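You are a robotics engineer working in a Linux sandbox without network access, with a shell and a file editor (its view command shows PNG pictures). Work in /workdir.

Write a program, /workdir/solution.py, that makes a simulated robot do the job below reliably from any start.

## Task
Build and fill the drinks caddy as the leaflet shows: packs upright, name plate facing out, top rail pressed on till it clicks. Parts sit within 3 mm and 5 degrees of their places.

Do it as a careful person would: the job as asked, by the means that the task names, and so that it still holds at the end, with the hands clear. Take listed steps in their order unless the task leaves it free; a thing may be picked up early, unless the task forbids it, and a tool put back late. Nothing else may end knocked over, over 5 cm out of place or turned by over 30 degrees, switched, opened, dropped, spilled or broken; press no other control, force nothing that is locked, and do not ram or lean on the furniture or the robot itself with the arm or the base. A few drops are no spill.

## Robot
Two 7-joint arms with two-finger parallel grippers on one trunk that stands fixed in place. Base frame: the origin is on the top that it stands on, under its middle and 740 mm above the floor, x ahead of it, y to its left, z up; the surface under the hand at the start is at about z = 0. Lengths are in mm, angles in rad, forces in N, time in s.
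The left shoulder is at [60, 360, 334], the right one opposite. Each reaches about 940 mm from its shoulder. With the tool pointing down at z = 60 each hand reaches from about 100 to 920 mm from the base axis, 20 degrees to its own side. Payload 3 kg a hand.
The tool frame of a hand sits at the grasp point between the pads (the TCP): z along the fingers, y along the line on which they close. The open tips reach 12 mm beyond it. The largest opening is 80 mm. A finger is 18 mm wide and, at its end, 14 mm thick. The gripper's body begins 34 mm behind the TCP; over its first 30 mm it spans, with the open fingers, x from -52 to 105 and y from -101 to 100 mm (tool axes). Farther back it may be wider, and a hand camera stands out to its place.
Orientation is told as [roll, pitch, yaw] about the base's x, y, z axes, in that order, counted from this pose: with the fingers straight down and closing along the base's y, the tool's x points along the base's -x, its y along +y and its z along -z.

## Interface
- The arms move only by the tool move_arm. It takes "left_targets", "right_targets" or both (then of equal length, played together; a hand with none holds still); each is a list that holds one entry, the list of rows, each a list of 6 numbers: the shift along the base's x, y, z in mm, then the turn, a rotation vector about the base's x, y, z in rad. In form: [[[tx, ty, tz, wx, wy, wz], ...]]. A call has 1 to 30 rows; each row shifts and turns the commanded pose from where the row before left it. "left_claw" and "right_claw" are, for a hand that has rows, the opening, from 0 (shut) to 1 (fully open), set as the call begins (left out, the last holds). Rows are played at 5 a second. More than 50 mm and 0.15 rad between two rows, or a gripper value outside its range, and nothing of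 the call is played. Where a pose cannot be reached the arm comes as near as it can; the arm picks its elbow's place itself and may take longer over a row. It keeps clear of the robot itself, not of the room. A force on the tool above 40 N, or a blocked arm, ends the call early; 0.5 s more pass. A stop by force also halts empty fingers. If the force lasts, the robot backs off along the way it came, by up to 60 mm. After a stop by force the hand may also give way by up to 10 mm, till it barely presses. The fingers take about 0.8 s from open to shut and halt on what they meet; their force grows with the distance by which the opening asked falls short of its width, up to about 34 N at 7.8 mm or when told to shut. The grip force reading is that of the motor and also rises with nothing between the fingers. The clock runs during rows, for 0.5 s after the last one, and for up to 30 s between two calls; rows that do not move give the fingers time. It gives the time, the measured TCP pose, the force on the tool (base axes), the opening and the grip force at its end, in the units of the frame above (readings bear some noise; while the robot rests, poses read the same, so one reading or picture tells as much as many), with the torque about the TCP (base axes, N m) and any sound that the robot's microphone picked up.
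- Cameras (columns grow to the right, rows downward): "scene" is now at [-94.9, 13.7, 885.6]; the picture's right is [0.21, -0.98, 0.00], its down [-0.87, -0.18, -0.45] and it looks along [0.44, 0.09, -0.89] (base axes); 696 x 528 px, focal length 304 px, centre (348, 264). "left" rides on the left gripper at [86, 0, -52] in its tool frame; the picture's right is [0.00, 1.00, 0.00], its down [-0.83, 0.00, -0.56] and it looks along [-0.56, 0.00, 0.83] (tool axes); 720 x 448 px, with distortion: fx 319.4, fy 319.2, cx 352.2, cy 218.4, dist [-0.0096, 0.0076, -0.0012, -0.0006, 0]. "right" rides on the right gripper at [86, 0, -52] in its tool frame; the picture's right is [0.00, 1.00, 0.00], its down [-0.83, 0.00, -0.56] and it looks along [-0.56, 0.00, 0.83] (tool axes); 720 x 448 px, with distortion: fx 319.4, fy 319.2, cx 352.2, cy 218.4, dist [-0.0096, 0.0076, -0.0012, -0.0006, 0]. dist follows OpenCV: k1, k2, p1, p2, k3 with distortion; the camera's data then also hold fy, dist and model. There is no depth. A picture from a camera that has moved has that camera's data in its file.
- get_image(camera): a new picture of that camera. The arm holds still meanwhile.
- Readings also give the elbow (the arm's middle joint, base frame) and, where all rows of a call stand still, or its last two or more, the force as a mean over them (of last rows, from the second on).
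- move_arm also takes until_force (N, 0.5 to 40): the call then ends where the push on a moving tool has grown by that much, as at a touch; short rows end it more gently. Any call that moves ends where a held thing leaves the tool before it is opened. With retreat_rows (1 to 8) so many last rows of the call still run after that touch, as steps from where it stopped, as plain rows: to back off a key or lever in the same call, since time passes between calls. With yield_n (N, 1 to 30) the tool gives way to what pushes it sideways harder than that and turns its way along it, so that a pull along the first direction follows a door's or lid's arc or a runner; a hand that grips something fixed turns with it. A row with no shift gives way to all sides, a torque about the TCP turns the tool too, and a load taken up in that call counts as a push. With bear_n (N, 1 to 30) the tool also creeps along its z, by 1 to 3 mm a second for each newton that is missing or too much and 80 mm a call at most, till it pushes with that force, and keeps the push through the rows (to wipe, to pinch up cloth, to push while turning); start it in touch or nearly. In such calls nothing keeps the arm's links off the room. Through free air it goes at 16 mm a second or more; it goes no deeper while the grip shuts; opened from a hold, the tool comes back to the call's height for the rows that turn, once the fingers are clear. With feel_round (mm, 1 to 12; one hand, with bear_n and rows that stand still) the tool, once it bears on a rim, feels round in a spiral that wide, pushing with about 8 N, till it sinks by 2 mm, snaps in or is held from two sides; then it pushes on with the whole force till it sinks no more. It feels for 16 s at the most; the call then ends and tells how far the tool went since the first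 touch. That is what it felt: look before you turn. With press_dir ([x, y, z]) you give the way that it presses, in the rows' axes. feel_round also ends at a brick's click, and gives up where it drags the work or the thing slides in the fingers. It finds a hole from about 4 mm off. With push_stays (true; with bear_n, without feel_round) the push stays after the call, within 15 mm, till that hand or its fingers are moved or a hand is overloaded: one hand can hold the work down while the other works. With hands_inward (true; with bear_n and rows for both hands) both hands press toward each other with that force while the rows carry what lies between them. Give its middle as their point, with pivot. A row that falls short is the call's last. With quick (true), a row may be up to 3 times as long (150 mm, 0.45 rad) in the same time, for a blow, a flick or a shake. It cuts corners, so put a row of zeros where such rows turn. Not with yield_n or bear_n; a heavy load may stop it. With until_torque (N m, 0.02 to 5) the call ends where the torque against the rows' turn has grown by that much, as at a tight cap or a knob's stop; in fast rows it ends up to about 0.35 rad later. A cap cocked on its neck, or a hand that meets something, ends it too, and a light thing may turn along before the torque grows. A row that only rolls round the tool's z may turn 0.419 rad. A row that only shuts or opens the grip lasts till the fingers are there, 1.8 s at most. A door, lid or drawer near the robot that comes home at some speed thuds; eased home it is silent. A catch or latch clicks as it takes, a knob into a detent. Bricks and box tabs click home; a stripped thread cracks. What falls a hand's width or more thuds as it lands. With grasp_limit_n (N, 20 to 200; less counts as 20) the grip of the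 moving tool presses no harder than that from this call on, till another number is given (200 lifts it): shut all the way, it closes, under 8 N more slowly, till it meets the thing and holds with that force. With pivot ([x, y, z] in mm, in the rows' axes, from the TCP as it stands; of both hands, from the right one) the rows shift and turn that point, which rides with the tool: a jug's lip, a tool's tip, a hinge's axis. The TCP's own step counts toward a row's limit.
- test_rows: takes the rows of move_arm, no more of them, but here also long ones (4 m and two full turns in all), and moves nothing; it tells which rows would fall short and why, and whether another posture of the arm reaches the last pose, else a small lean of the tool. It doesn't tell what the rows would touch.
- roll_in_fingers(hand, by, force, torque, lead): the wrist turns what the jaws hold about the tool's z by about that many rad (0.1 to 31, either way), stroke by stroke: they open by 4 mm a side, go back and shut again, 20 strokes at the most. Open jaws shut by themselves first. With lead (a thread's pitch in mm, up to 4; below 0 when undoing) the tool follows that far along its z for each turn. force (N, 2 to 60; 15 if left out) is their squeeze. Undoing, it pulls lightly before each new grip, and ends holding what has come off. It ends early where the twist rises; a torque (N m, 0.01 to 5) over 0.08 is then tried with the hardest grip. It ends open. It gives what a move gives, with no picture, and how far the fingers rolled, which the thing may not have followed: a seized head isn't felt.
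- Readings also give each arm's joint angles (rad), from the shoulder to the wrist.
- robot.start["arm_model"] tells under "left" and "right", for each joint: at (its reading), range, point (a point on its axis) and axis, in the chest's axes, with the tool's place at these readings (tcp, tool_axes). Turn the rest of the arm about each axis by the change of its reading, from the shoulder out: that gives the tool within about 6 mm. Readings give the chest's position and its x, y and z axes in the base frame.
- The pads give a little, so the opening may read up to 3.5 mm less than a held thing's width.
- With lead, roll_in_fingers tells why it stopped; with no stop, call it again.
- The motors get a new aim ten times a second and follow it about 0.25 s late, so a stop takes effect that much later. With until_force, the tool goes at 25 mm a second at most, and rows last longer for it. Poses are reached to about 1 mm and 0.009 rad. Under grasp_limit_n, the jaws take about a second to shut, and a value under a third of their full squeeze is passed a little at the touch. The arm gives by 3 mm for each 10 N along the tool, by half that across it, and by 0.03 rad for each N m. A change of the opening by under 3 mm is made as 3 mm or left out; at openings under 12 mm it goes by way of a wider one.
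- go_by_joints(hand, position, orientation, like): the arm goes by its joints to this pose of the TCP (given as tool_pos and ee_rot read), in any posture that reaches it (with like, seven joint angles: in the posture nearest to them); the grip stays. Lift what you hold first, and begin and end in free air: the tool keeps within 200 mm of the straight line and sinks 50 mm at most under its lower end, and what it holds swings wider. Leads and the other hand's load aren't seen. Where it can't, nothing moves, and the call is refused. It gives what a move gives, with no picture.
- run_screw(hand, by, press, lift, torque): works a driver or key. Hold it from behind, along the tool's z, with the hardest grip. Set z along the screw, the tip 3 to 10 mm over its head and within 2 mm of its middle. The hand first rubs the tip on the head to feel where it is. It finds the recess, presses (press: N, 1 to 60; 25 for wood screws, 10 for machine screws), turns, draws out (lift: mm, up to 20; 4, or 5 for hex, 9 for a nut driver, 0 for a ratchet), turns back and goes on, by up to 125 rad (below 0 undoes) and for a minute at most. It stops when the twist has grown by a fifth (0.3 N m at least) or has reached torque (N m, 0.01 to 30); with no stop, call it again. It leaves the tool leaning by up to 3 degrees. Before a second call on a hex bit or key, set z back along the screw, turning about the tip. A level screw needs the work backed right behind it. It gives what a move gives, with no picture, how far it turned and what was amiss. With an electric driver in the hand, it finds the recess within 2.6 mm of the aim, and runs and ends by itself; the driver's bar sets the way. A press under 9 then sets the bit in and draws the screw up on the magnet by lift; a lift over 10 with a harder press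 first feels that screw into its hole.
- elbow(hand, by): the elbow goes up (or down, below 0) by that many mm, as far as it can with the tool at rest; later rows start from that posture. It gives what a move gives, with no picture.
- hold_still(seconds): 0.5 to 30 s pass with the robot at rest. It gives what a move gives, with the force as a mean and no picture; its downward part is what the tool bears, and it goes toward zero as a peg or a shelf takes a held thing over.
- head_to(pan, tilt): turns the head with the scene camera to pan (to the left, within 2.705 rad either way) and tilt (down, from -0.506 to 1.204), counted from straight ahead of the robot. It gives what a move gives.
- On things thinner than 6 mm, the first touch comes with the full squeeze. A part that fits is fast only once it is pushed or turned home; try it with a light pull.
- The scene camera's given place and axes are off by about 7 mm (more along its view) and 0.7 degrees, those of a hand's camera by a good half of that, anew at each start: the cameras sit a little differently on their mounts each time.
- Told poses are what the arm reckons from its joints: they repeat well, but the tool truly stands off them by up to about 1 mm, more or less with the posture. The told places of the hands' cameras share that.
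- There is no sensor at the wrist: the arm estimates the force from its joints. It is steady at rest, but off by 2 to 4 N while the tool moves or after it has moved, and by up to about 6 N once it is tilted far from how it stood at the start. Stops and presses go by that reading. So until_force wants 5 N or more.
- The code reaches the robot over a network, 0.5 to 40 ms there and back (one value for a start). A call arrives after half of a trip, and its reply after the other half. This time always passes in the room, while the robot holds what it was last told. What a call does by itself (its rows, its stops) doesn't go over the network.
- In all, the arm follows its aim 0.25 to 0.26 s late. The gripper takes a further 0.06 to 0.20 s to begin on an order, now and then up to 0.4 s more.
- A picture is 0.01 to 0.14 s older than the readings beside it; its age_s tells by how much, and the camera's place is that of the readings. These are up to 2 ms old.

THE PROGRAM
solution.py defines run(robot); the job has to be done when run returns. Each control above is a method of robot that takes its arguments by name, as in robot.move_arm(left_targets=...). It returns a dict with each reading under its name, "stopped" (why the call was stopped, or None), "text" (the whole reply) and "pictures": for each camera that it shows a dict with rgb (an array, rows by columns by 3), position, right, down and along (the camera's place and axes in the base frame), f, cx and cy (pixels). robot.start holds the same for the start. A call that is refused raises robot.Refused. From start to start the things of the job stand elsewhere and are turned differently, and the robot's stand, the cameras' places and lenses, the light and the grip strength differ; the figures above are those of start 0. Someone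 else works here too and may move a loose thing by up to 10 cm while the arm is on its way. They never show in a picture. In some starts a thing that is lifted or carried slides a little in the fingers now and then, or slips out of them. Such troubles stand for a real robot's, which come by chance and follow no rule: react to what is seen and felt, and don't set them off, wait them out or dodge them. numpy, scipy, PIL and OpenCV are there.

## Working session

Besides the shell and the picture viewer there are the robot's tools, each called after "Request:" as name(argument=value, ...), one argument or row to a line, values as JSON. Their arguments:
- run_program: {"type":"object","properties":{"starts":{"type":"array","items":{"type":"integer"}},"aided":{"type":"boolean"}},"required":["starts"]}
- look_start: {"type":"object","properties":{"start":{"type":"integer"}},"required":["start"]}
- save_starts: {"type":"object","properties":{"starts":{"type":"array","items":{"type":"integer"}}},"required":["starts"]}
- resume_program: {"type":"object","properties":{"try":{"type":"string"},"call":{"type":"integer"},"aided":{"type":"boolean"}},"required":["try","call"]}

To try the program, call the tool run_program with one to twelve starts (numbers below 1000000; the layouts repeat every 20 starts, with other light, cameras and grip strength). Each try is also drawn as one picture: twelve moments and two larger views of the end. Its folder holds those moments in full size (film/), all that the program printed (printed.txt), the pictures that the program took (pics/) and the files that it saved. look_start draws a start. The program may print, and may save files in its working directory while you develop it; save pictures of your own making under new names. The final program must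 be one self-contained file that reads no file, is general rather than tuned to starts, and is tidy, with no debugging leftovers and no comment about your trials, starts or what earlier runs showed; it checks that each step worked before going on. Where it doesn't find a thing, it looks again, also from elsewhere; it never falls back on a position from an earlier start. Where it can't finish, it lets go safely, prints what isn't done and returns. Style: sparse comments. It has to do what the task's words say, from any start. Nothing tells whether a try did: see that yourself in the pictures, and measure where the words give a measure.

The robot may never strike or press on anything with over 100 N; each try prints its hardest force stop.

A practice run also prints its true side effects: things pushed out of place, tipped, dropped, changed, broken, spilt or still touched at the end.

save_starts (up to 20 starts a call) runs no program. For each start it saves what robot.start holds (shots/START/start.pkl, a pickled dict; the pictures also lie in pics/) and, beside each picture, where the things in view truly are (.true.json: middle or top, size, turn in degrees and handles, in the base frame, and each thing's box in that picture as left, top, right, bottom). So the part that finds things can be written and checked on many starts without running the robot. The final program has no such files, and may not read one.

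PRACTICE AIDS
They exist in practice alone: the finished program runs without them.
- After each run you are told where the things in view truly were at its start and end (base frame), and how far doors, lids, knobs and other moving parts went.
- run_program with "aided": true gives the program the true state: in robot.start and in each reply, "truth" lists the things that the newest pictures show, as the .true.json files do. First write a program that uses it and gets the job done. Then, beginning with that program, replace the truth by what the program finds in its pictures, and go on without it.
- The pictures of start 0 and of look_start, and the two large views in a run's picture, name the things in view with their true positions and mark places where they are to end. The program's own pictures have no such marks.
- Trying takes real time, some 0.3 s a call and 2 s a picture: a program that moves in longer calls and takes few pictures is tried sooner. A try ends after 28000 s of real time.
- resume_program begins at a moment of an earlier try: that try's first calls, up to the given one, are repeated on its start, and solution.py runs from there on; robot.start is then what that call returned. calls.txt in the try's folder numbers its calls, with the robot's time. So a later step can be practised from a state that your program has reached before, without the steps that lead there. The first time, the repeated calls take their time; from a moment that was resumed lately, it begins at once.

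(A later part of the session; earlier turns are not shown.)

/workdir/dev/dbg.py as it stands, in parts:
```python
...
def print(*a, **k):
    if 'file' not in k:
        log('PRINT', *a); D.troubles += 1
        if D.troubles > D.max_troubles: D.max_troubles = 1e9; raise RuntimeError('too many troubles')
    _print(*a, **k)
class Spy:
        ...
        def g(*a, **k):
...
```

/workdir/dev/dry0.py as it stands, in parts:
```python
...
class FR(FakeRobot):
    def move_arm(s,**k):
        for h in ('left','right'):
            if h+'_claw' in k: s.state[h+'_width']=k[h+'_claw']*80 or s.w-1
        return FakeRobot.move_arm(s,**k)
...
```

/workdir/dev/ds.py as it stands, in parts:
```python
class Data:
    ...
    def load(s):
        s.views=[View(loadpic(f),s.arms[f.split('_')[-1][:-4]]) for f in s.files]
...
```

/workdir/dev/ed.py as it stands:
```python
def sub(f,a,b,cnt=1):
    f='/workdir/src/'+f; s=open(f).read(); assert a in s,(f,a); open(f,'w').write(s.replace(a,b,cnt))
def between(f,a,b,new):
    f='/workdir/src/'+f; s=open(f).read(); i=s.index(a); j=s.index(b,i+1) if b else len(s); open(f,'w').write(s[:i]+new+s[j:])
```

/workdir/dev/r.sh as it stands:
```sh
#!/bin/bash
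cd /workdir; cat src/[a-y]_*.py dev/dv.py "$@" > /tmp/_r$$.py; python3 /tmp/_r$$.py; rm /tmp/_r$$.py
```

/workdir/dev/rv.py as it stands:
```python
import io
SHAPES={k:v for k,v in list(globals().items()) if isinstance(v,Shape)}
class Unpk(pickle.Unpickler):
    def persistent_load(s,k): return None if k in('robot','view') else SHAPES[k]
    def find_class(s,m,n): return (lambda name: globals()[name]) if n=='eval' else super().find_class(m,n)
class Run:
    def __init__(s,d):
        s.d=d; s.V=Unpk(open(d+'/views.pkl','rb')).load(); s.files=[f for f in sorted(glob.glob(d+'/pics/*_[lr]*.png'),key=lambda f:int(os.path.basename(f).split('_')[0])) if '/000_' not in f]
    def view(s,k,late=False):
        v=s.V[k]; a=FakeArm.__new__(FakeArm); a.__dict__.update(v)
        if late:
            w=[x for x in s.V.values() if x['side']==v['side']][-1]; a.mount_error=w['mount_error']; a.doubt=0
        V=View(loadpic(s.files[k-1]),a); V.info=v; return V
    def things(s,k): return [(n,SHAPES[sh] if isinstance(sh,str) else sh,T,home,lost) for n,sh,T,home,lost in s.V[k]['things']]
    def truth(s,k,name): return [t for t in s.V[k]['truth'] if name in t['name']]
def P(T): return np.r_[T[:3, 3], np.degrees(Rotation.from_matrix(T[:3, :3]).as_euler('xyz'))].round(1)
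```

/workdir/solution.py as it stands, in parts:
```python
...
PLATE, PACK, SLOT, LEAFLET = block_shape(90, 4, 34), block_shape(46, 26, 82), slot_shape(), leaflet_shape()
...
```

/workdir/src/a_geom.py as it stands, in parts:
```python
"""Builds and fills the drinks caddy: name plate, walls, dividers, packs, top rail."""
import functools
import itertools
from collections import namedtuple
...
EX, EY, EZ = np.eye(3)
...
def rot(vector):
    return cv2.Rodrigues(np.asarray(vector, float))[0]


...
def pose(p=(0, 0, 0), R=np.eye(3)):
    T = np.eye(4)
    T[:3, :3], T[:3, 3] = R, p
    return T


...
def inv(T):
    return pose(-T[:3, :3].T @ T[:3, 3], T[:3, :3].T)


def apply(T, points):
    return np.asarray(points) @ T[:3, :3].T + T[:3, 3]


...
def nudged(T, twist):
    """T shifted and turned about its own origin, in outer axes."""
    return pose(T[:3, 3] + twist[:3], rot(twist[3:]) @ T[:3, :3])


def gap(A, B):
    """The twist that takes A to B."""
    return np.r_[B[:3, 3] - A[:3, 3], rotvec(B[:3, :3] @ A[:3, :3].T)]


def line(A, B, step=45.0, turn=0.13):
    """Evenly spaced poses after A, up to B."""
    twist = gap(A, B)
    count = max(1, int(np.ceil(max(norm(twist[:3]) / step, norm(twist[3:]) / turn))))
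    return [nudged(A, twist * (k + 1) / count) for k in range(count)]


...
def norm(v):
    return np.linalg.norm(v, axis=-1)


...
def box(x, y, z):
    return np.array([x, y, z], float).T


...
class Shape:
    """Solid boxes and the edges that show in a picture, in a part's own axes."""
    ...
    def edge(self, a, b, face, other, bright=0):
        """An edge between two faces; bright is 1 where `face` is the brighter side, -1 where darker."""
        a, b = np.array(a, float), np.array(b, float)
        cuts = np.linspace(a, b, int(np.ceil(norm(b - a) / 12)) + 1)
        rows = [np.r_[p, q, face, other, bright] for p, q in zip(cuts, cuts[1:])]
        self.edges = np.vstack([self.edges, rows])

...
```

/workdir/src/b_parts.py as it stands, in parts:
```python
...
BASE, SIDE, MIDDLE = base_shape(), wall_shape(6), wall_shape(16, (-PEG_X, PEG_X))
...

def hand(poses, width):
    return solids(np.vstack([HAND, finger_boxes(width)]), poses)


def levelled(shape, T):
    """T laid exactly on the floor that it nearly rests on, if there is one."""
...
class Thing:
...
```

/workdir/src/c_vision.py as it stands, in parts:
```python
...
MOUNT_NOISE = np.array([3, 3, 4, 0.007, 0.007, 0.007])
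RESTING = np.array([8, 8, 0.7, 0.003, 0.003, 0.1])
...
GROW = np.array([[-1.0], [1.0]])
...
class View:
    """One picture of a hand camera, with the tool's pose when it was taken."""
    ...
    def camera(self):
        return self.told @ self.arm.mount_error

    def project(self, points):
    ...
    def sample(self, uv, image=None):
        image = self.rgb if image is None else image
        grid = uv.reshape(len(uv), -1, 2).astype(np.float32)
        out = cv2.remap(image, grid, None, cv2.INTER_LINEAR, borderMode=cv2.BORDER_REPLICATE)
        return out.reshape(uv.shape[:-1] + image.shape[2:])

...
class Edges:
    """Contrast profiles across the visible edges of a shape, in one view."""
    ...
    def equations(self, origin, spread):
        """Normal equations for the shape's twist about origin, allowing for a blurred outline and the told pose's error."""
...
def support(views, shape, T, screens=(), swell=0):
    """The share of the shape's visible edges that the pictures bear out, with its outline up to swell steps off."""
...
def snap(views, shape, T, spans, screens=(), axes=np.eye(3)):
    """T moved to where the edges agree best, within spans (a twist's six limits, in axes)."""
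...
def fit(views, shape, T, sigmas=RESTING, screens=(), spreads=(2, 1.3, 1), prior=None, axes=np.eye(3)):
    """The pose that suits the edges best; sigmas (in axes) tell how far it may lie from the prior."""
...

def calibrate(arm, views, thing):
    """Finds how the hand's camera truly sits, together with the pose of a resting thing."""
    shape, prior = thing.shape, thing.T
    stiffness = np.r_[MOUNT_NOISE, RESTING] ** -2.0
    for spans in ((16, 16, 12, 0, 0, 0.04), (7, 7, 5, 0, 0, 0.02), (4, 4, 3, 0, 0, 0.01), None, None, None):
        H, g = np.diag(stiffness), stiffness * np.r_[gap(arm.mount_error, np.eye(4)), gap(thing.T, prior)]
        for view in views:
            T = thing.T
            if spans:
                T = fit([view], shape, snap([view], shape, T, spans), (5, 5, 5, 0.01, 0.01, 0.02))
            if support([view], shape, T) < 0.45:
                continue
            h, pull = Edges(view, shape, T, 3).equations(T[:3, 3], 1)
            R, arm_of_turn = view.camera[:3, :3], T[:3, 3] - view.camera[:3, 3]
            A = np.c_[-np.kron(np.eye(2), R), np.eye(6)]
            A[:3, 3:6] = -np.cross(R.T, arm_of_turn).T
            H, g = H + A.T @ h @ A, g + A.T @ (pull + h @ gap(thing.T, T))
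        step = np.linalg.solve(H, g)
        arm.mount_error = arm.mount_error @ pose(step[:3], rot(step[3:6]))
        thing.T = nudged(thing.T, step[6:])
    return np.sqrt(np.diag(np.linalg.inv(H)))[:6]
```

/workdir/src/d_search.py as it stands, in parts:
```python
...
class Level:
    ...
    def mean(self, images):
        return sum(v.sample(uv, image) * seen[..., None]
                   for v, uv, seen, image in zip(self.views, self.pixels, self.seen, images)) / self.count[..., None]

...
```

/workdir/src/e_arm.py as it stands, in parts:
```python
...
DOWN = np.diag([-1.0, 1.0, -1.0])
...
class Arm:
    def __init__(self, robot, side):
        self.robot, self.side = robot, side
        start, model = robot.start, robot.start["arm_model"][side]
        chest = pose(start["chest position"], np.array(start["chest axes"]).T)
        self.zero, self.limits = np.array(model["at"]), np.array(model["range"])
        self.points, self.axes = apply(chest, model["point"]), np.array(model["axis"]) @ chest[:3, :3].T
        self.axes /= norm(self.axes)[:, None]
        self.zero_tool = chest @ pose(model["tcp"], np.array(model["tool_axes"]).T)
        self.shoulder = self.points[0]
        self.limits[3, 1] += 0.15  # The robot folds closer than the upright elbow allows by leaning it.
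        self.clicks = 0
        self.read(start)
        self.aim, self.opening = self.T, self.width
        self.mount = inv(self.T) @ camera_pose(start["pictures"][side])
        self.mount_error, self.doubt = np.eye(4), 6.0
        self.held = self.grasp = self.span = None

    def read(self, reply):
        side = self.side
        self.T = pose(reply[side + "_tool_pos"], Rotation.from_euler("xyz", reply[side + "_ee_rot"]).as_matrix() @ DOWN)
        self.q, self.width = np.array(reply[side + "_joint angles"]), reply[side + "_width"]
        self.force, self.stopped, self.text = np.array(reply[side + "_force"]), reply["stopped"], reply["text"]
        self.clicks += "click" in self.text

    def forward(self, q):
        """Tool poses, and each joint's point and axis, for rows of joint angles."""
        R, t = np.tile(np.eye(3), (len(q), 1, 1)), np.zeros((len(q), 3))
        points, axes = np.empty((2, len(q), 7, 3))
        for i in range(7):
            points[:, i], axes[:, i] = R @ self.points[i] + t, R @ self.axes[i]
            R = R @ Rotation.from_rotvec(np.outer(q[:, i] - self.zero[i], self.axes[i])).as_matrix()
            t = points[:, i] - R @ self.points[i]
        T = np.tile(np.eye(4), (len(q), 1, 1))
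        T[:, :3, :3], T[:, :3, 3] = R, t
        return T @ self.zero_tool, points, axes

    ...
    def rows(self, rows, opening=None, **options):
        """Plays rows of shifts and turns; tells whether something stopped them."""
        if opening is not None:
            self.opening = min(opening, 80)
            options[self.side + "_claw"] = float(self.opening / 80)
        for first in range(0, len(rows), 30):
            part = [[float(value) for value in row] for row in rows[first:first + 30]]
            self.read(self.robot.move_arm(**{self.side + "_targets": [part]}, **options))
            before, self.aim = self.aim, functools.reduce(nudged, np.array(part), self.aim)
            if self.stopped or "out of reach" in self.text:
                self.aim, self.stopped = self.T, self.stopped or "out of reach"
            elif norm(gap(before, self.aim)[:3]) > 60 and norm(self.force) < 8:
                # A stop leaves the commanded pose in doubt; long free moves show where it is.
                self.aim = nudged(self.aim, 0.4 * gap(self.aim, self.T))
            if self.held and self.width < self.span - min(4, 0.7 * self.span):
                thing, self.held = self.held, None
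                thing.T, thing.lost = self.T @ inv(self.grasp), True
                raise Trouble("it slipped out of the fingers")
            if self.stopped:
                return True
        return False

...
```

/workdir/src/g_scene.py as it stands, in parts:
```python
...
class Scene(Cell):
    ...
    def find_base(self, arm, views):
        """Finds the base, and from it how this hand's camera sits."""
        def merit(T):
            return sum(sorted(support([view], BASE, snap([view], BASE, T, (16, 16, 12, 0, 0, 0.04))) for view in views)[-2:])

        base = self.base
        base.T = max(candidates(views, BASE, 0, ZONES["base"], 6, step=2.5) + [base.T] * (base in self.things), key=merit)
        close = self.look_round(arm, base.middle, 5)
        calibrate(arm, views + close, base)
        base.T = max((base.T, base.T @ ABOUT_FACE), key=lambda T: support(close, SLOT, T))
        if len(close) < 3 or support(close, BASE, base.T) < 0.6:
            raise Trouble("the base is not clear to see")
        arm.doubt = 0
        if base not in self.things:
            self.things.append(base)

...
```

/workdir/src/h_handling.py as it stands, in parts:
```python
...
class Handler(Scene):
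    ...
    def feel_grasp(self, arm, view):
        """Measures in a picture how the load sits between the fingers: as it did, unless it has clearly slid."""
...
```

View /workdir/v/m.png

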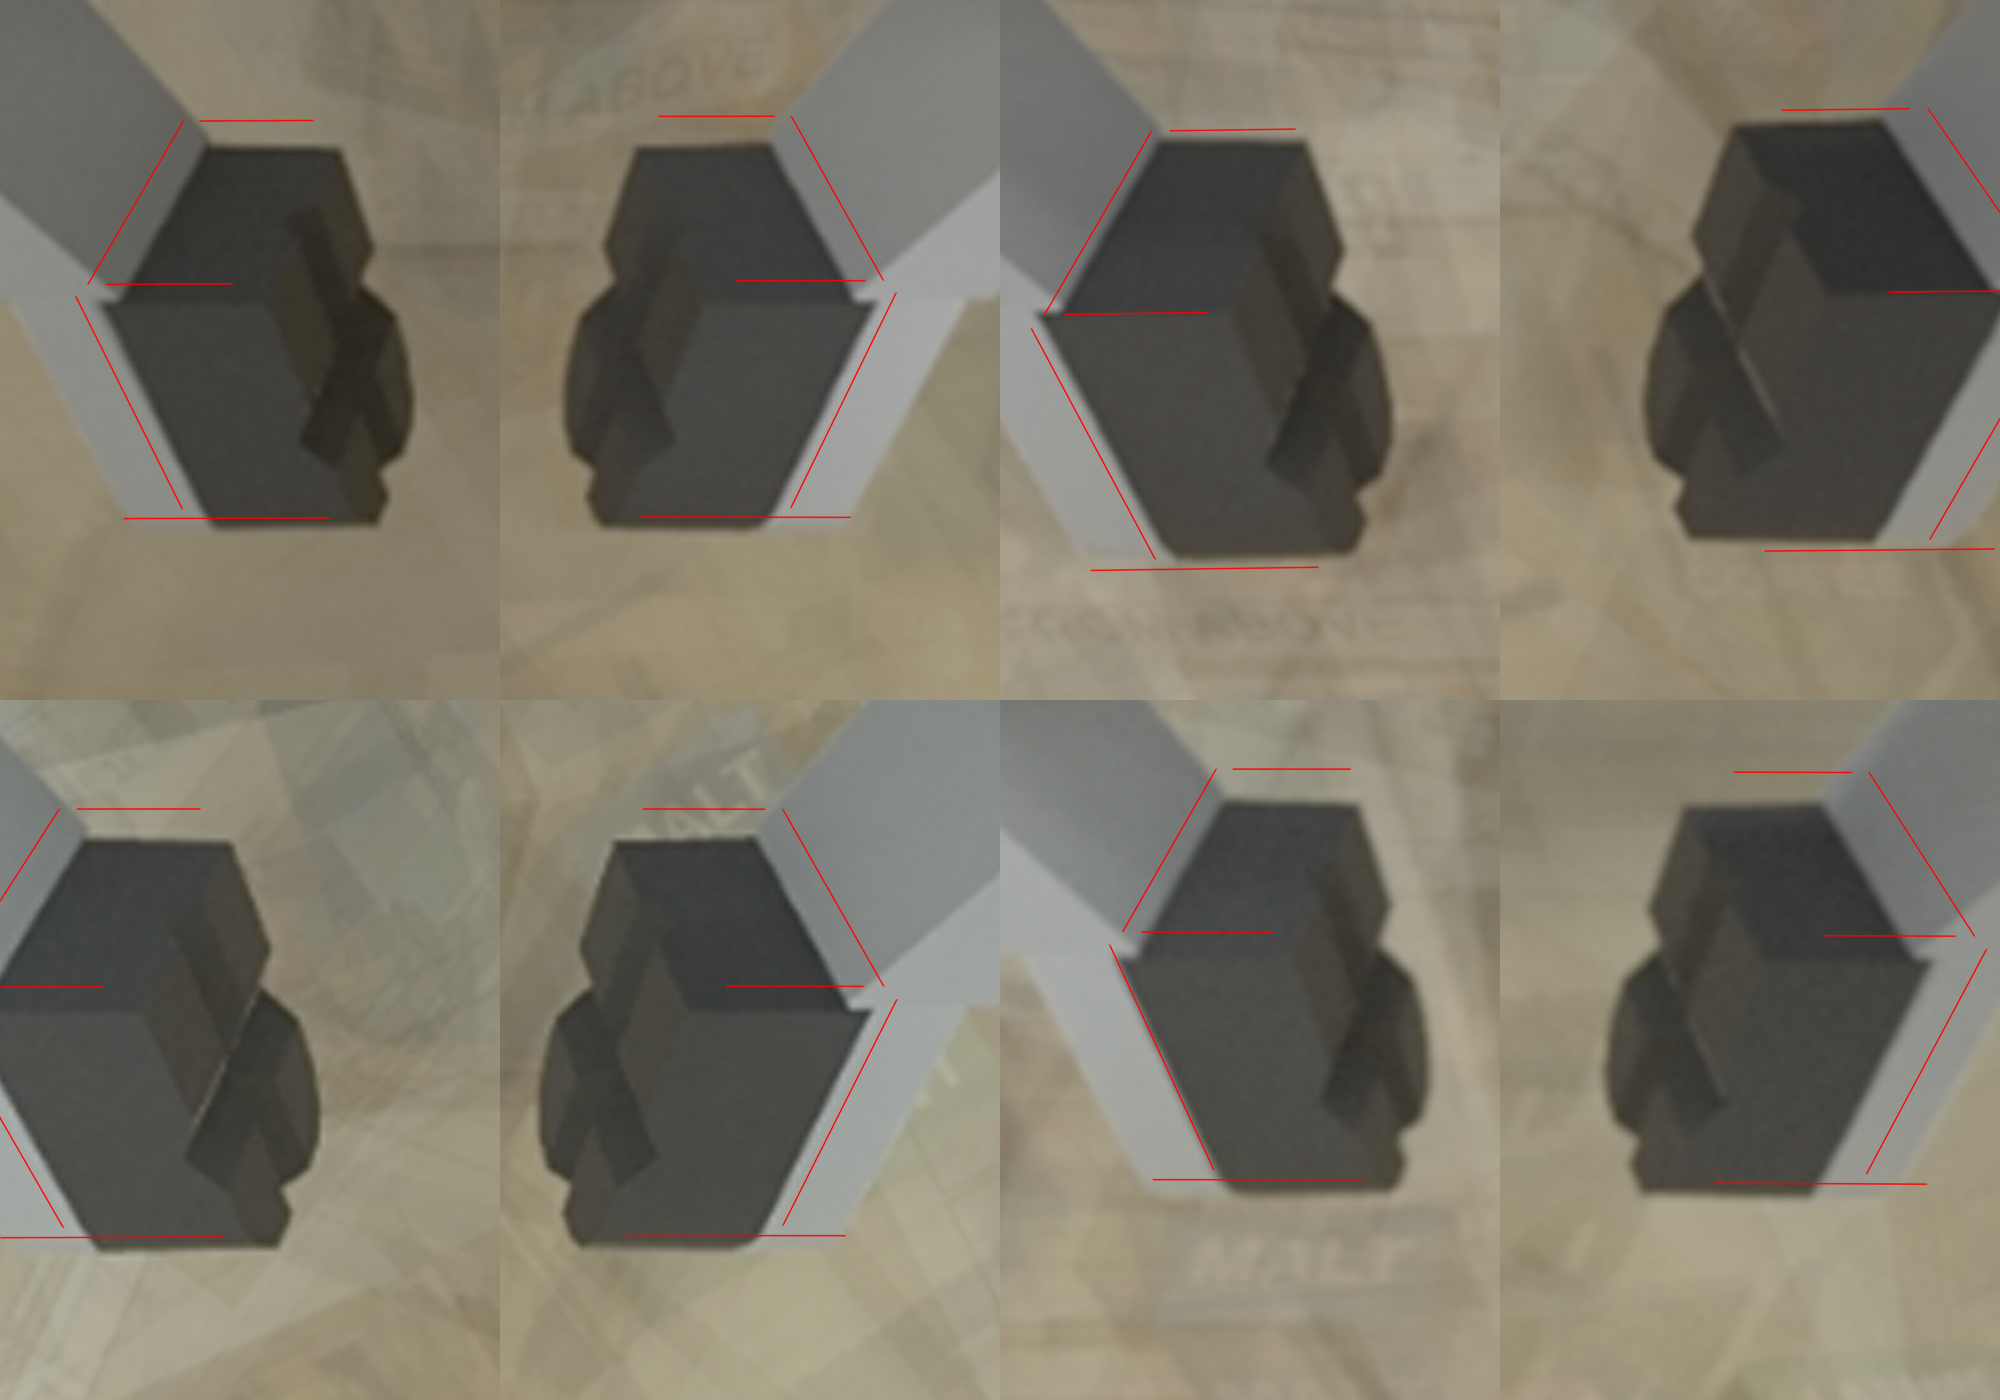

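```bash
cd /workdir && cat > /tmp/t.py <<'E'
np.set_printoptions(precision=2,suppress=True,linewidth=200)
from scipy.optimize import least_squares
D=pickle.load(open('/tmp/fing.pkl','rb'))
def mk(n,rgb,w,C,f,c,dist):
    v=View.__new__(View); v.rgb=rgb.astype(np.float32); v.told=C; v.arm=type('A',(),{'mount_error':np.eye(4)}); v.f=f; v.centre=c; v.dist=dist; v.free=np.ones(rgb.shape[:2],np.uint8); v.w=w; v.n=n; return v
V=[mk(*d) for d in D]
def lines(p,w):
    hx,z0,z1,y1,y2,y3,y4=p; out=[]
    for s in (-1,1):
        for a,b in (((hx,w+1,z1),(hx,w+7,z1)),((hx,w+y1,z0+2),(hx,w+y2,z1-2)),((hx-2,w+y3,z0),(2-hx,w+y4,z0)),((-hx,w+1,z0),(-hx,w+6,z0))):
            a,b=np.array([a,b])*(1,s,1); out+= [(a,(a+b)/2),((a+b)/2,b)]
    return np.array(out)
def measure(v,L,reach):
    obs=[]
    for a,b in L:
        uv=v.project(a+(b-a)*np.linspace(0,1,9)[:,None]); d=uv[-1]-uv[0]; nrm=d[::-1]*(1,-1)/norm(d)
        off=np.arange(-reach,reach+.01,.25); g=v.sample(uv[:,None]+nrm*off[:,None]).mean((0,2))
        dg=np.abs(g[4:]-g[:-4]); k=dg[1:-1].argmax()+1; fine=.5*(dg[k-1]-dg[k+1])/(dg[k-1]-2*dg[k]+dg[k+1])
        obs.append((nrm,uv[4]+nrm*(off[k+2]+np.clip(fine,-1,1)*.25)))
    return obs
p=np.array([8.5,-7,8.2,8.8,8.8,7.7,7.7]); t=np.zeros((len(V),3))
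for reach in (9,4,3):
    O=[measure(v,lines(p,v.w/2)+tt,reach) for v,tt in zip(V,t)]
    def res(x):
        p=x[:7]; t=x[7:].reshape(-1,3); r=[]
        for v,tt,o in zip(V,t,O):
            L=lines(p,v.w/2)+tt; uv=v.project(L.mean(1)); r+=[n@(u-q) for (n,q),u in zip(o,uv)]
        return np.r_[r,t.mean(0)*100,(p[0]-8.75)*1]
    s=least_squares(res,np.r_[p,t.ravel()],loss='soft_l1',f_scale=.5); p=s.x[:7]; t=s.x[7:].reshape(-1,3)
    print(p,np.sqrt(np.mean(res(s.x)[:-4]**2)))
print(res(s.x)[:-4].reshape(len(V),-1).mean(0))
for v,tt in zip(V,t): print(v.n,tt)
print(t.std(0))
E
dev/r.sh dev/rv.py /tmp/t.py
```

```text
[ 8.34 -6.35  9.19  9.39  9.38  8.01  7.99] 2.294021543760264
[ 8.28 -6.37  9.21  9.43  9.4   7.99  7.92] 1.0437216760014763
[ 8.24 -6.42  9.22  9.48  9.41  7.94  7.91] 0.6475062303086393
[-0.19  0.32 -0.07  0.13 -0.12 -0.31  0.18  0.09  0.16 -0.04  0.13 -0.   -0.1  -0.09  0.04  0.08]
22l [ 0.12 -0.13 -0.13]
22r [-1.05  1.02 -0.64]
24l [0.43 1.85 0.06]
24r [-0.45  1.1   0.03]
28l [ 0.23  0.61 -0.34]
28r [ 1.34 -1.68 -0.62]
30l [-1.51  0.12  1.25]
30r [ 1.74 -1.16 -0.05]
42l [0.03 0.58 0.21]
42r [ 1.31 -0.65 -0.41]
44l [-1.02  0.47 -0.4 ]
44r [-0.88 -0.76 -0.42]
24l [ 0.09  0.02 -0.01]
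24r [-0.31  1.16  0.29]
31l [-1.14 -0.99  0.99]
31r [-0.02 -1.53 -0.05]
34l [-0.23  0.77  0.1 ]
34r [ 1.31 -0.76  0.13]
[0.92 0.99 0.48]/tmp/_r4354.py:1590: RuntimeWarning: divide by zero encountered in scalar divide
  dg=np.abs(g[4:]-g[:-4]); k=dg[1:-1].argmax()+1; fine=.5*(dg[k-1]-dg[k+1])/(dg[k-1]-2*dg[k]+dg[k+1])
```

```bash
cd /workdir && cat > /tmp/e.py <<'E'
from ed import *
sub('b_parts.py','''def hand(poses, width):''','''def pads_shape(width):
    """The edges of the dark pads that the hand's camera sees, in the tool's axes."""
    shape, w = Shape([box((0, 1), (0, 1), (-200, -199))]), width / 2
    for s in (-1, 1):
        shape.edge((8.25, s * (w + 1), 9.2), (8.25, s * (w + 7), 9.2), EX, EZ, -1)
        shape.edge((-8.25, s * (w + 1), -6.4), (-8.25, s * (w + 6), -6.4), -EZ, -EX, -1)
        shape.edge((8.25, s * (w + 9.45), -4.5), (8.25, s * (w + 9.45), 7), EX, s * EY, -1)
        shape.edge((6, s * (w + 7.93), -6.4), (-6, s * (w + 7.93), -6.4), -EZ, s * EY, -1)
    return shape


def hand(poses, width):''')
between('c_vision.py','def calibrate(',None,'''def calibrate(arm, views, thing):
    """Finds how the hand's camera truly sits, from its own pads and a resting thing, and that thing's pose."""
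    blend = copy.copy(views[0])
    blend.rgb, blend.free = np.mean([view.rgb for view in views], 0), np.ones_like(blend.free)
    prior, pads = thing.T, pads_shape(arm.width)
    stiffness = np.r_[MOUNT_NOISE, RESTING] ** -2.0
    for spans in ((16, 16, 12, 0, 0, 0.04), (7, 7, 5, 0, 0, 0.02), (4, 4, 3, 0, 0, 0.01), None, None, None):
        H, g = np.diag(stiffness), stiffness * np.r_[gap(arm.mount_error, np.eye(4)), gap(thing.T, prior)]
        for view in [*views, blend]:
            shape, start = (pads, view.tool) if view is blend else (thing.shape, thing.T)
            T = fit([view], shape, snap([view], shape, start, spans), (5, 5, 5, 0.01, 0.01, 0.02)) if spans else start
            if support([view], shape, T) < 0.45:
                continue
            h, pull = Edges(view, shape, T, 3).equations(T[:3, 3], 1)
            R, arm_of_turn = view.camera[:3, :3], T[:3, 3] - view.camera[:3, 3]
            A = np.c_[-np.kron(np.eye(2), R), np.eye(6) * (view is not blend)]
            A[:3, 3:6] = -np.cross(R.T, arm_of_turn).T
            weight = 4 if view is blend else 1
            H, g = H + weight * A.T @ h @ A, g + weight * A.T @ (pull + h @ gap(start, T))
        step = np.linalg.solve(H, g)
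        arm.mount_error = arm.mount_error @ pose(step[:3], rot(step[3:6]))
        thing.T = nudged(thing.T, step[6:])
''')
sub('a_geom.py','import functools\n','import copy\nimport functools\n')
E
PYTHONPATH=dev python3 /tmp/e.py; cat > /tmp/t.py <<'E'
np.set_printoptions(precision=2,suppress=True,linewidth=200)
runs=[d for d in sorted(glob.glob('runs/00[89]_*')+glob.glob('runs/011_*')) if os.path.exists(d+'/views.pkl')]
E_=[]
for d in runs:
    R=Run(d)
    for side in ('left','right'):
        ks=[k for k in R.V if R.V[k]['side']==side and R.V[k]['doubt']>0 and k<=len(R.files)][-(9 if side=='left' else 12):]
        vs=[R.view(k,True) for k in ks]; arm=vs[0].arm; old=arm.mount_error
        for v in vs: v.arm=arm
        kk=[k for k in R.V if k>ks[-1] and R.things(k)][0]
        base=Thing('b',BASE,[t for t in R.things(kk) if t[0]=='base'][0][2]); arm.mount_error=np.eye(4)
        calibrate(arm,vs,base); new=arm.mount_error
        b=copy.copy(vs[0]); b.rgb=np.mean([v.rgb for v in vs],0); b.free=np.ones_like(b.free); ps=pads_shape(80)
        F=fit([b],ps,b.tool,(3,3,3,.001,.001,.001))
        print(d[-2:],side,'dmount',(gap(old,new)*(1,1,1,1e3,1e3,1e3)),'pads',(inv(b.tool)@F)[:3,3],'%.2f'%support([b],ps,b.tool),'sup',np.mean([support([v],BASE,base.T) for v in vs[-5:]]).round(2))
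        for k in R.V:
            if R.V[k]['side']!=side or R.V[k]['held'] not in ('name plate','long side','middle wall','divider') or k>len(R.files): continue
            out=[]
            for M in (old,new):
                v=R.view(k); v.arm.mount_error=M; a=v.arm; nm=a.held; th=R.things(k)
                sh=[t for t in th if t[0]==nm][0][1]; a.held=type('H',(),{'shape':sh}); Handler.feel_grasp(None,a,v); T=v.tool@inv(a.grasp)
                c=apply(T,(sh.lo+sh.hi)/2); tr=sorted(R.V[k]['truth'],key=lambda t:norm(c-t['centre']))[0]
                if norm(c[:2]-base.T[:2,3])>130 or not 100<c[2]<180 or abs(T[2,3]-140)>5: break
                scr=[(t[1],t[2]) for t in th if t[0] not in('base',nm)]+[(Shape(sh.boxes+GROW*2),T)]
                B=levelled(BASE,[t for t in th if t[0]=='base'][0][2]); B=fit([v],BASE,snap([v],BASE,B,(5,5,1,0,0,.03),scr),(2.5,2.5,.6,.002,.002,.03),scr,prior=B)
                bt=[t for t in R.V[k]['truth'] if 'base' in t['name']]
                if not bt: break
                out.append(((c-tr['centre'])-(apply(B,(0,0,9))-bt[0]['centre']))@T[:3,:3])
            if len(out)==2: print('     ',k,nm,*out); E_.append(out)
print(np.sqrt((np.array(E_)**2).mean(0)))
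E
dev/r.sh dev/rv.py /tmp/t.py
```

```text
22 left dmount [ 0.09 -0.01  0.22  0.09 -0.3  -1.12] pads [ 0.04 -0.01  0.04] 0.85 sup 0.8
22 right dmount [ 0.21 -0.42  0.22 -1.2  -0.65  0.57] pads [-0.84  1.14 -0.35] 0.02 sup 0.78
24 left dmount [-2.75  0.98  0.12  4.87 -5.2   2.68] pads [ 0.08  0.07 -0.09] 0.85 sup 0.77
24 right dmount [-0.55 -0.08  0.43 -0.35  0.98  0.01] pads [-0.48  0.69  0.3 ] 0.51 sup 0.77
28 left dmount [-0.54  0.06  0.48  0.57  0.38 -0.65] pads [-0.09  0.16  0.1 ] 0.82 sup 0.73
      27 name plate [-0.17 -0.73  1.38] [-0.14 -0.54  1.42]
      29 name plate [-0.38 -0.5   4.21] [-0.58 -0.47  4.4 ]
      31 name plate [-0.2  -0.55  4.35] [-0.42 -0.5   4.53]
      33 name plate [-0.22 -0.14  3.6 ] [-0.51 -0.06  3.75]
      35 name plate [ 3.14 -0.26  3.62] [ 2.89 -0.22  3.77]
      37 name plate [-0.55  0.1   4.23] [-0.81  0.17  4.39]
28 right dmount [ 0.91  0.31  0.06  0.52 -1.94  0.85] pads [ 0.97 -0.94 -0.65] 0.58 sup 0.76
30 left dmount [ 2.88  3.85 -1.28 -4.33 -1.19  3.1 ] pads [0.08 0.2  0.08] 0.79 sup 0.79
30 right dmount [ 0.09 -0.12  0.23 -0.44 -0.11  0.32] pads [ 1.74 -1.06  0.09] 0.13 sup 0.82
      27 name plate [0.54 0.43 0.36] [0.43 0.43 0.42]
42 left dmount [-0.54  0.25 -0.14  0.7   1.02 -0.81] pads [ 0.04  0.19 -0.  ] 0.84 sup 0.8
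      30 name plate [0.07 0.62 1.29] [-0.02  0.71  1.22]
42 right dmount [-0.07 -0.23  0.05 -0.79  0.14  0.19] pads [ 1.5  -0.68 -0.35] 0.34 sup 0.75
44 left dmount [-1.93  3.94  3.06  2.1   3.88 -2.58] pads [0.03 0.11 0.02] 0.85 sup 0.77
44 right dmount [ 0.28 -0.7   0.67 -1.51 -0.37 -0.11] pads [-0.77 -0.49  0.39] 0.57 sup 0.79
      31 name plate [-0.21  0.1   1.19] [-0.49  0.18  0.9 ]
24 left dmount [-0.04  0.07  0.02  0.27  0.1  -0.35] pads [ 0.11  0.02 -0.07] 0.85 sup 0.77
      34 long side [1.16 0.23 0.64] [1.1  0.2  0.64]
      38 long side [ 0.72  0.19 -2.22] [-0.14  0.26 -2.04]
      42 long side [-1.37 -0.54 -0.98] [-1.42 -0.53 -1.11]
      48 long side [ 0.26 -0.93 -0.37] [ 0.3  -0.92 -0.36]
      54 long side [-0.19 -0.43 -0.89] [-0.16 -0.41 -0.89]
      58 middle wall [ 0.2  -0.35 -3.28] [-1.01 -0.92  1.23]
24 right dmount [-0.69  0.14  0.15  0.32  1.36 -0.16] pads [-0.34  0.66  0.28] 0.49 sup 0.78
      30 name plate [ 0.   -0.35  0.67] [ 0.08 -0.17  0.9 ]
31 left dmount [-1.14  2.51 -1.26 -4.92  3.96 -2.8 ] pads [ 0.11  0.11 -0.08] 0.85 sup 0.78
31 right dmount [ 0.1  -0.07 -0.01 -0.19 -0.18 -0.21] pads [ 0.13 -0.02 -0.1 ] 0.35 sup 0.78
      27 name plate [2.63 0.35 1.74] [2.63 0.31 1.7 ]
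      29 name plate [ 3.23 -0.27  2.04] [ 3.25 -0.3   2.02]
      31 name plate [2.63 0.03 1.92] [ 2.7  -0.    1.91]
      33 name plate [ 1.76 -0.3   1.85] [ 1.79 -0.33  1.83]
      35 name plate [ 1.48 -0.37  2.16] [ 1.5  -0.4   2.14]
34 left dmount [-0.73 -0.19 -0.09 -0.59  1.83  0.45] pads [-0.05  0.25  0.06] 0.78 sup 0.78
34 right dmount [ 0.05  0.15 -0.1   0.29 -0.13 -0.14] pads [ 1.26 -0.68 -0.01] 0.13 sup 0.8
      45 name plate [-0.33 -0.16  1.07] [-0.47 -0.19  1.03]
[[1.42 0.42 2.38]
 [1.43 0.44 2.34]]
```

```bash
cd /workdir && cat > /tmp/e.py <<'E'
from ed import *
sub('c_vision.py','''            T = fit([view], shape, snap([view], shape, start, spans), (5, 5, 5, 0.01, 0.01, 0.02)) if spans else start
''','''            reach = spans or (view is blend and (2, 2, 2, 0, 0, 0))
            T = fit([view], shape, snap([view], shape, start, reach), (5, 5, 5, 0.01, 0.01, 0.02)) if reach else start
''')
E
PYTHONPATH=dev python3 /tmp/e.py; dev/r.sh dev/rv.py /tmp/t.py | grep -A5 right | grep -v "left\|^--"
```

```text
22 right dmount [-0.69 -1.15  0.27 -2.77  1.31 -0.04] pads [-0.37  0.5  -0.03] 0.48 sup 0.71
24 right dmount [-0.86 -0.32  0.01 -1.26  1.52  0.06] pads [-0.12  0.45  0.02] 0.61 sup 0.74
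      27 name plate [-0.17 -0.73  1.38] [-0.15 -0.54  1.42]
      29 name plate [-0.38 -0.5   4.21] [-0.58 -0.47  4.4 ]
      31 name plate [-0.2  -0.55  4.35] [-0.42 -0.5   4.54]
      33 name plate [-0.22 -0.14  3.6 ] [-0.51 -0.06  3.75]
28 right dmount [ 1.66  0.71  0.93  2.08 -3.44  1.3 ] pads [ 0.28 -0.41 -0.06] 0.59 sup 0.68
30 right dmount [ 0.96  1.01  0.53  2.   -1.71 -0.5 ] pads [ 0.82 -0.36 -0.07] 0.37 sup 0.72
      27 name plate [0.54 0.43 0.36] [0.84 0.68 0.45]
      30 name plate [0.07 0.62 1.29] [-0.01  0.71  1.22]
42 right dmount [ 0.48  0.43  0.58  0.97 -1.15  0.31] pads [ 0.77 -0.3  -0.13] 0.49 sup 0.73
44 right dmount [ 0.57 -0.87  0.23 -2.15 -0.89 -0.12] pads [-0.43 -0.26  0.08] 0.65 sup 0.75
      31 name plate [-0.21  0.1   1.19] [-0.78  0.24  2.47]
      34 long side [1.16 0.23 0.64] [1.1  0.2  0.64]
      38 long side [ 0.72  0.19 -2.22] [-0.14  0.26 -2.04]
      42 long side [-1.37 -0.54 -0.98] [-1.42 -0.52 -1.11]
24 right dmount [-0.99 -0.05 -0.21 -0.46  1.94 -0.16] pads [-0.03  0.43  0.03] 0.62 sup 0.77
      30 name plate [ 0.   -0.35  0.67] [ 0.18 -0.09  0.77]
31 right dmount [ 1.25 -0.2   0.01 -0.52 -2.51 -0.01] pads [ 0.08 -0.54  0.02] 0.39 sup 0.71
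      27 name plate [2.63 0.35 1.74] [2.53 0.07 1.58]
      29 name plate [ 3.23 -0.27  2.04] [ 3.18 -0.49  1.98]
      31 name plate [2.63 0.03 1.92] [ 2.62 -0.17  1.82]
      33 name plate [ 1.76 -0.3   1.85] [ 1.71 -0.49  1.74]
      35 name plate [ 1.48 -0.37  2.16] [ 1.47 -0.56  2.07]
34 right dmount [ 0.58  1.03  0.25  2.52 -1.23 -0.34] pads [ 0.48 -0.28 -0.03] 0.59 sup 0.77
      45 name plate [-0.33 -0.16  1.07] [-0.73 -0.31  1.04]
[[1.42 0.42 2.38]
 [1.42 0.48 2.38]]
```

```bash
cd /workdir && cat > /tmp/e.py <<'E'
from ed import *
between('c_vision.py','def calibrate(',None,'''def calibrate(arm, views, thing):
    """Finds how the hand's camera truly sits, together with the pose of a resting thing."""
    shape, prior = thing.shape, thing.T
    stiffness = np.r_[MOUNT_NOISE, RESTING] ** -2.0
    for spans in ((16, 16, 12, 0, 0, 0.04), (7, 7, 5, 0, 0, 0.02), (4, 4, 3, 0, 0, 0.01), None, None, None):
        H, g = np.diag(stiffness), stiffness * np.r_[gap(arm.mount_error, np.eye(4)), gap(thing.T, prior)]
        for view in views:
            T = thing.T
            if spans:
                T = fit([view], shape, snap([view], shape, T, spans), (5, 5, 5, 0.01, 0.01, 0.02))
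            if support([view], shape, T) < 0.45:
                continue
            h, pull = Edges(view, shape, T, 3).equations(T[:3, 3], 1)
            R, arm_of_turn = view.camera[:3, :3], T[:3, 3] - view.camera[:3, 3]
            A = np.c_[-np.kron(np.eye(2), R), np.eye(6)]
            A[:3, 3:6] = -np.cross(R.T, arm_of_turn).T
            H, g = H + A.T @ h @ A, g + A.T @ (pull + h @ gap(thing.T, T))
        step = np.linalg.solve(H, g)
        arm.mount_error = arm.mount_error @ pose(step[:3], rot(step[3:6]))
        thing.T = nudged(thing.T, step[6:])


def pad_offset(views, width):
    """Where the middle between the pads shows in the tool's axes. The mean of the views blurs all else away."""
    blend, pads = copy.copy(views[0]), pads_shape(width)
    blend.rgb, blend.free = np.mean([view.rgb for view in views], 0), np.ones_like(blend.free)
    T = fit([blend], pads, snap([blend], pads, blend.tool, (3, 3, 3, 0, 0, 0)), (3, 3, 3, 0.002, 0.002, 0.002))
    return (inv(blend.tool) @ T)[:3, 3] * (support([blend], pads, T) > 0.5)
''')
sub('e_arm.py','''        self.clicks = 0
''','''        self.clicks, self.pads = 0, np.eye(4)
''')
sub('e_arm.py','''        self.T = pose(reply[side + "_tool_pos"], Rotation.from_euler("xyz", reply[side + "_ee_rot"]).as_matrix() @ DOWN)
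''','''        axes = Rotation.from_euler("xyz", reply[side + "_ee_rot"]).as_matrix() @ DOWN
        self.T = pose(reply[side + "_tool_pos"], axes) @ self.pads
''')
sub('e_arm.py','''    def forward(self, q):''','''    def recentre(self, offset):
        """Moves the tool frame to where the pads truly are."""
        step = pose(offset)
        self.pads, self.T, self.aim, self.mount = self.pads @ step, self.T @ step, self.aim @ step, inv(step) @ self.mount

    def forward(self, q):''')
between('e_arm.py','            part = [[float','            if self.stopped or "out','''            path = list(itertools.accumulate(np.array(rows[first:first + 30]), nudged, initial=self.aim))
            told = np.array(path) @ inv(self.pads)
            steps = [gap(a, b).round(6).tolist() for a, b in zip(told, told[1:])]
            self.read(self.robot.move_arm(**{self.side + "_targets": [steps]}, **options))
            self.aim = path[-1]
''')
sub('e_arm.py','norm(gap(before, self.aim)[:3]) > 60','norm(gap(path[0], self.aim)[:3]) > 60')
sub('a_geom.py','import functools\n','')
sub('g_scene.py','''        arm.doubt = 0
''','''        arm.recentre(pad_offset(views + close, arm.width))
        arm.doubt = 0
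''')
E
PYTHONPATH=dev python3 /tmp/e.py; cat > /tmp/t.py <<'E'
np.set_printoptions(precision=2,suppress=True,linewidth=200)
R=Run('runs/011_start31'); ims=[]
ks=[k for k in R.V if R.V[k]['side']=='right' and R.V[k]['doubt']>0]; print(pad_offset([R.view(k,True) for k in ks],80))
for k,T in ((26,None),(27,None)):
    v=R.view(k)
    T=[t for t in R.things(27) if t[0]=='name plate'][0][2] if k==26 else v.tool@inv(v.arm.grasp)
    im=(255*(v.rgb/255)**.7).astype(np.uint8); s=4; im=cv2.resize(im,None,fx=s,fy=s,interpolation=cv2.INTER_CUBIC)
    for e in PLATE.edges:
        u=((v.project(apply(T,e[:6].reshape(2,3)))+.5)*s-.5)*16; u=u.mean(0)+(u-u.mean(0))*.5; cv2.line(im,tuple(u[0].astype(int)),tuple(u[1].astype(int)),(255,0,0),1,cv2.LINE_AA,4)
    ims.append(im[::-1,::-1][:1200,1200:1750])
cv2.imwrite('v/m.png',np.hstack(ims)[...,::-1])
E
dev/r.sh dev/rv.py /tmp/t.py
```

```text
[-0.04 -1.51 -0.06]
```

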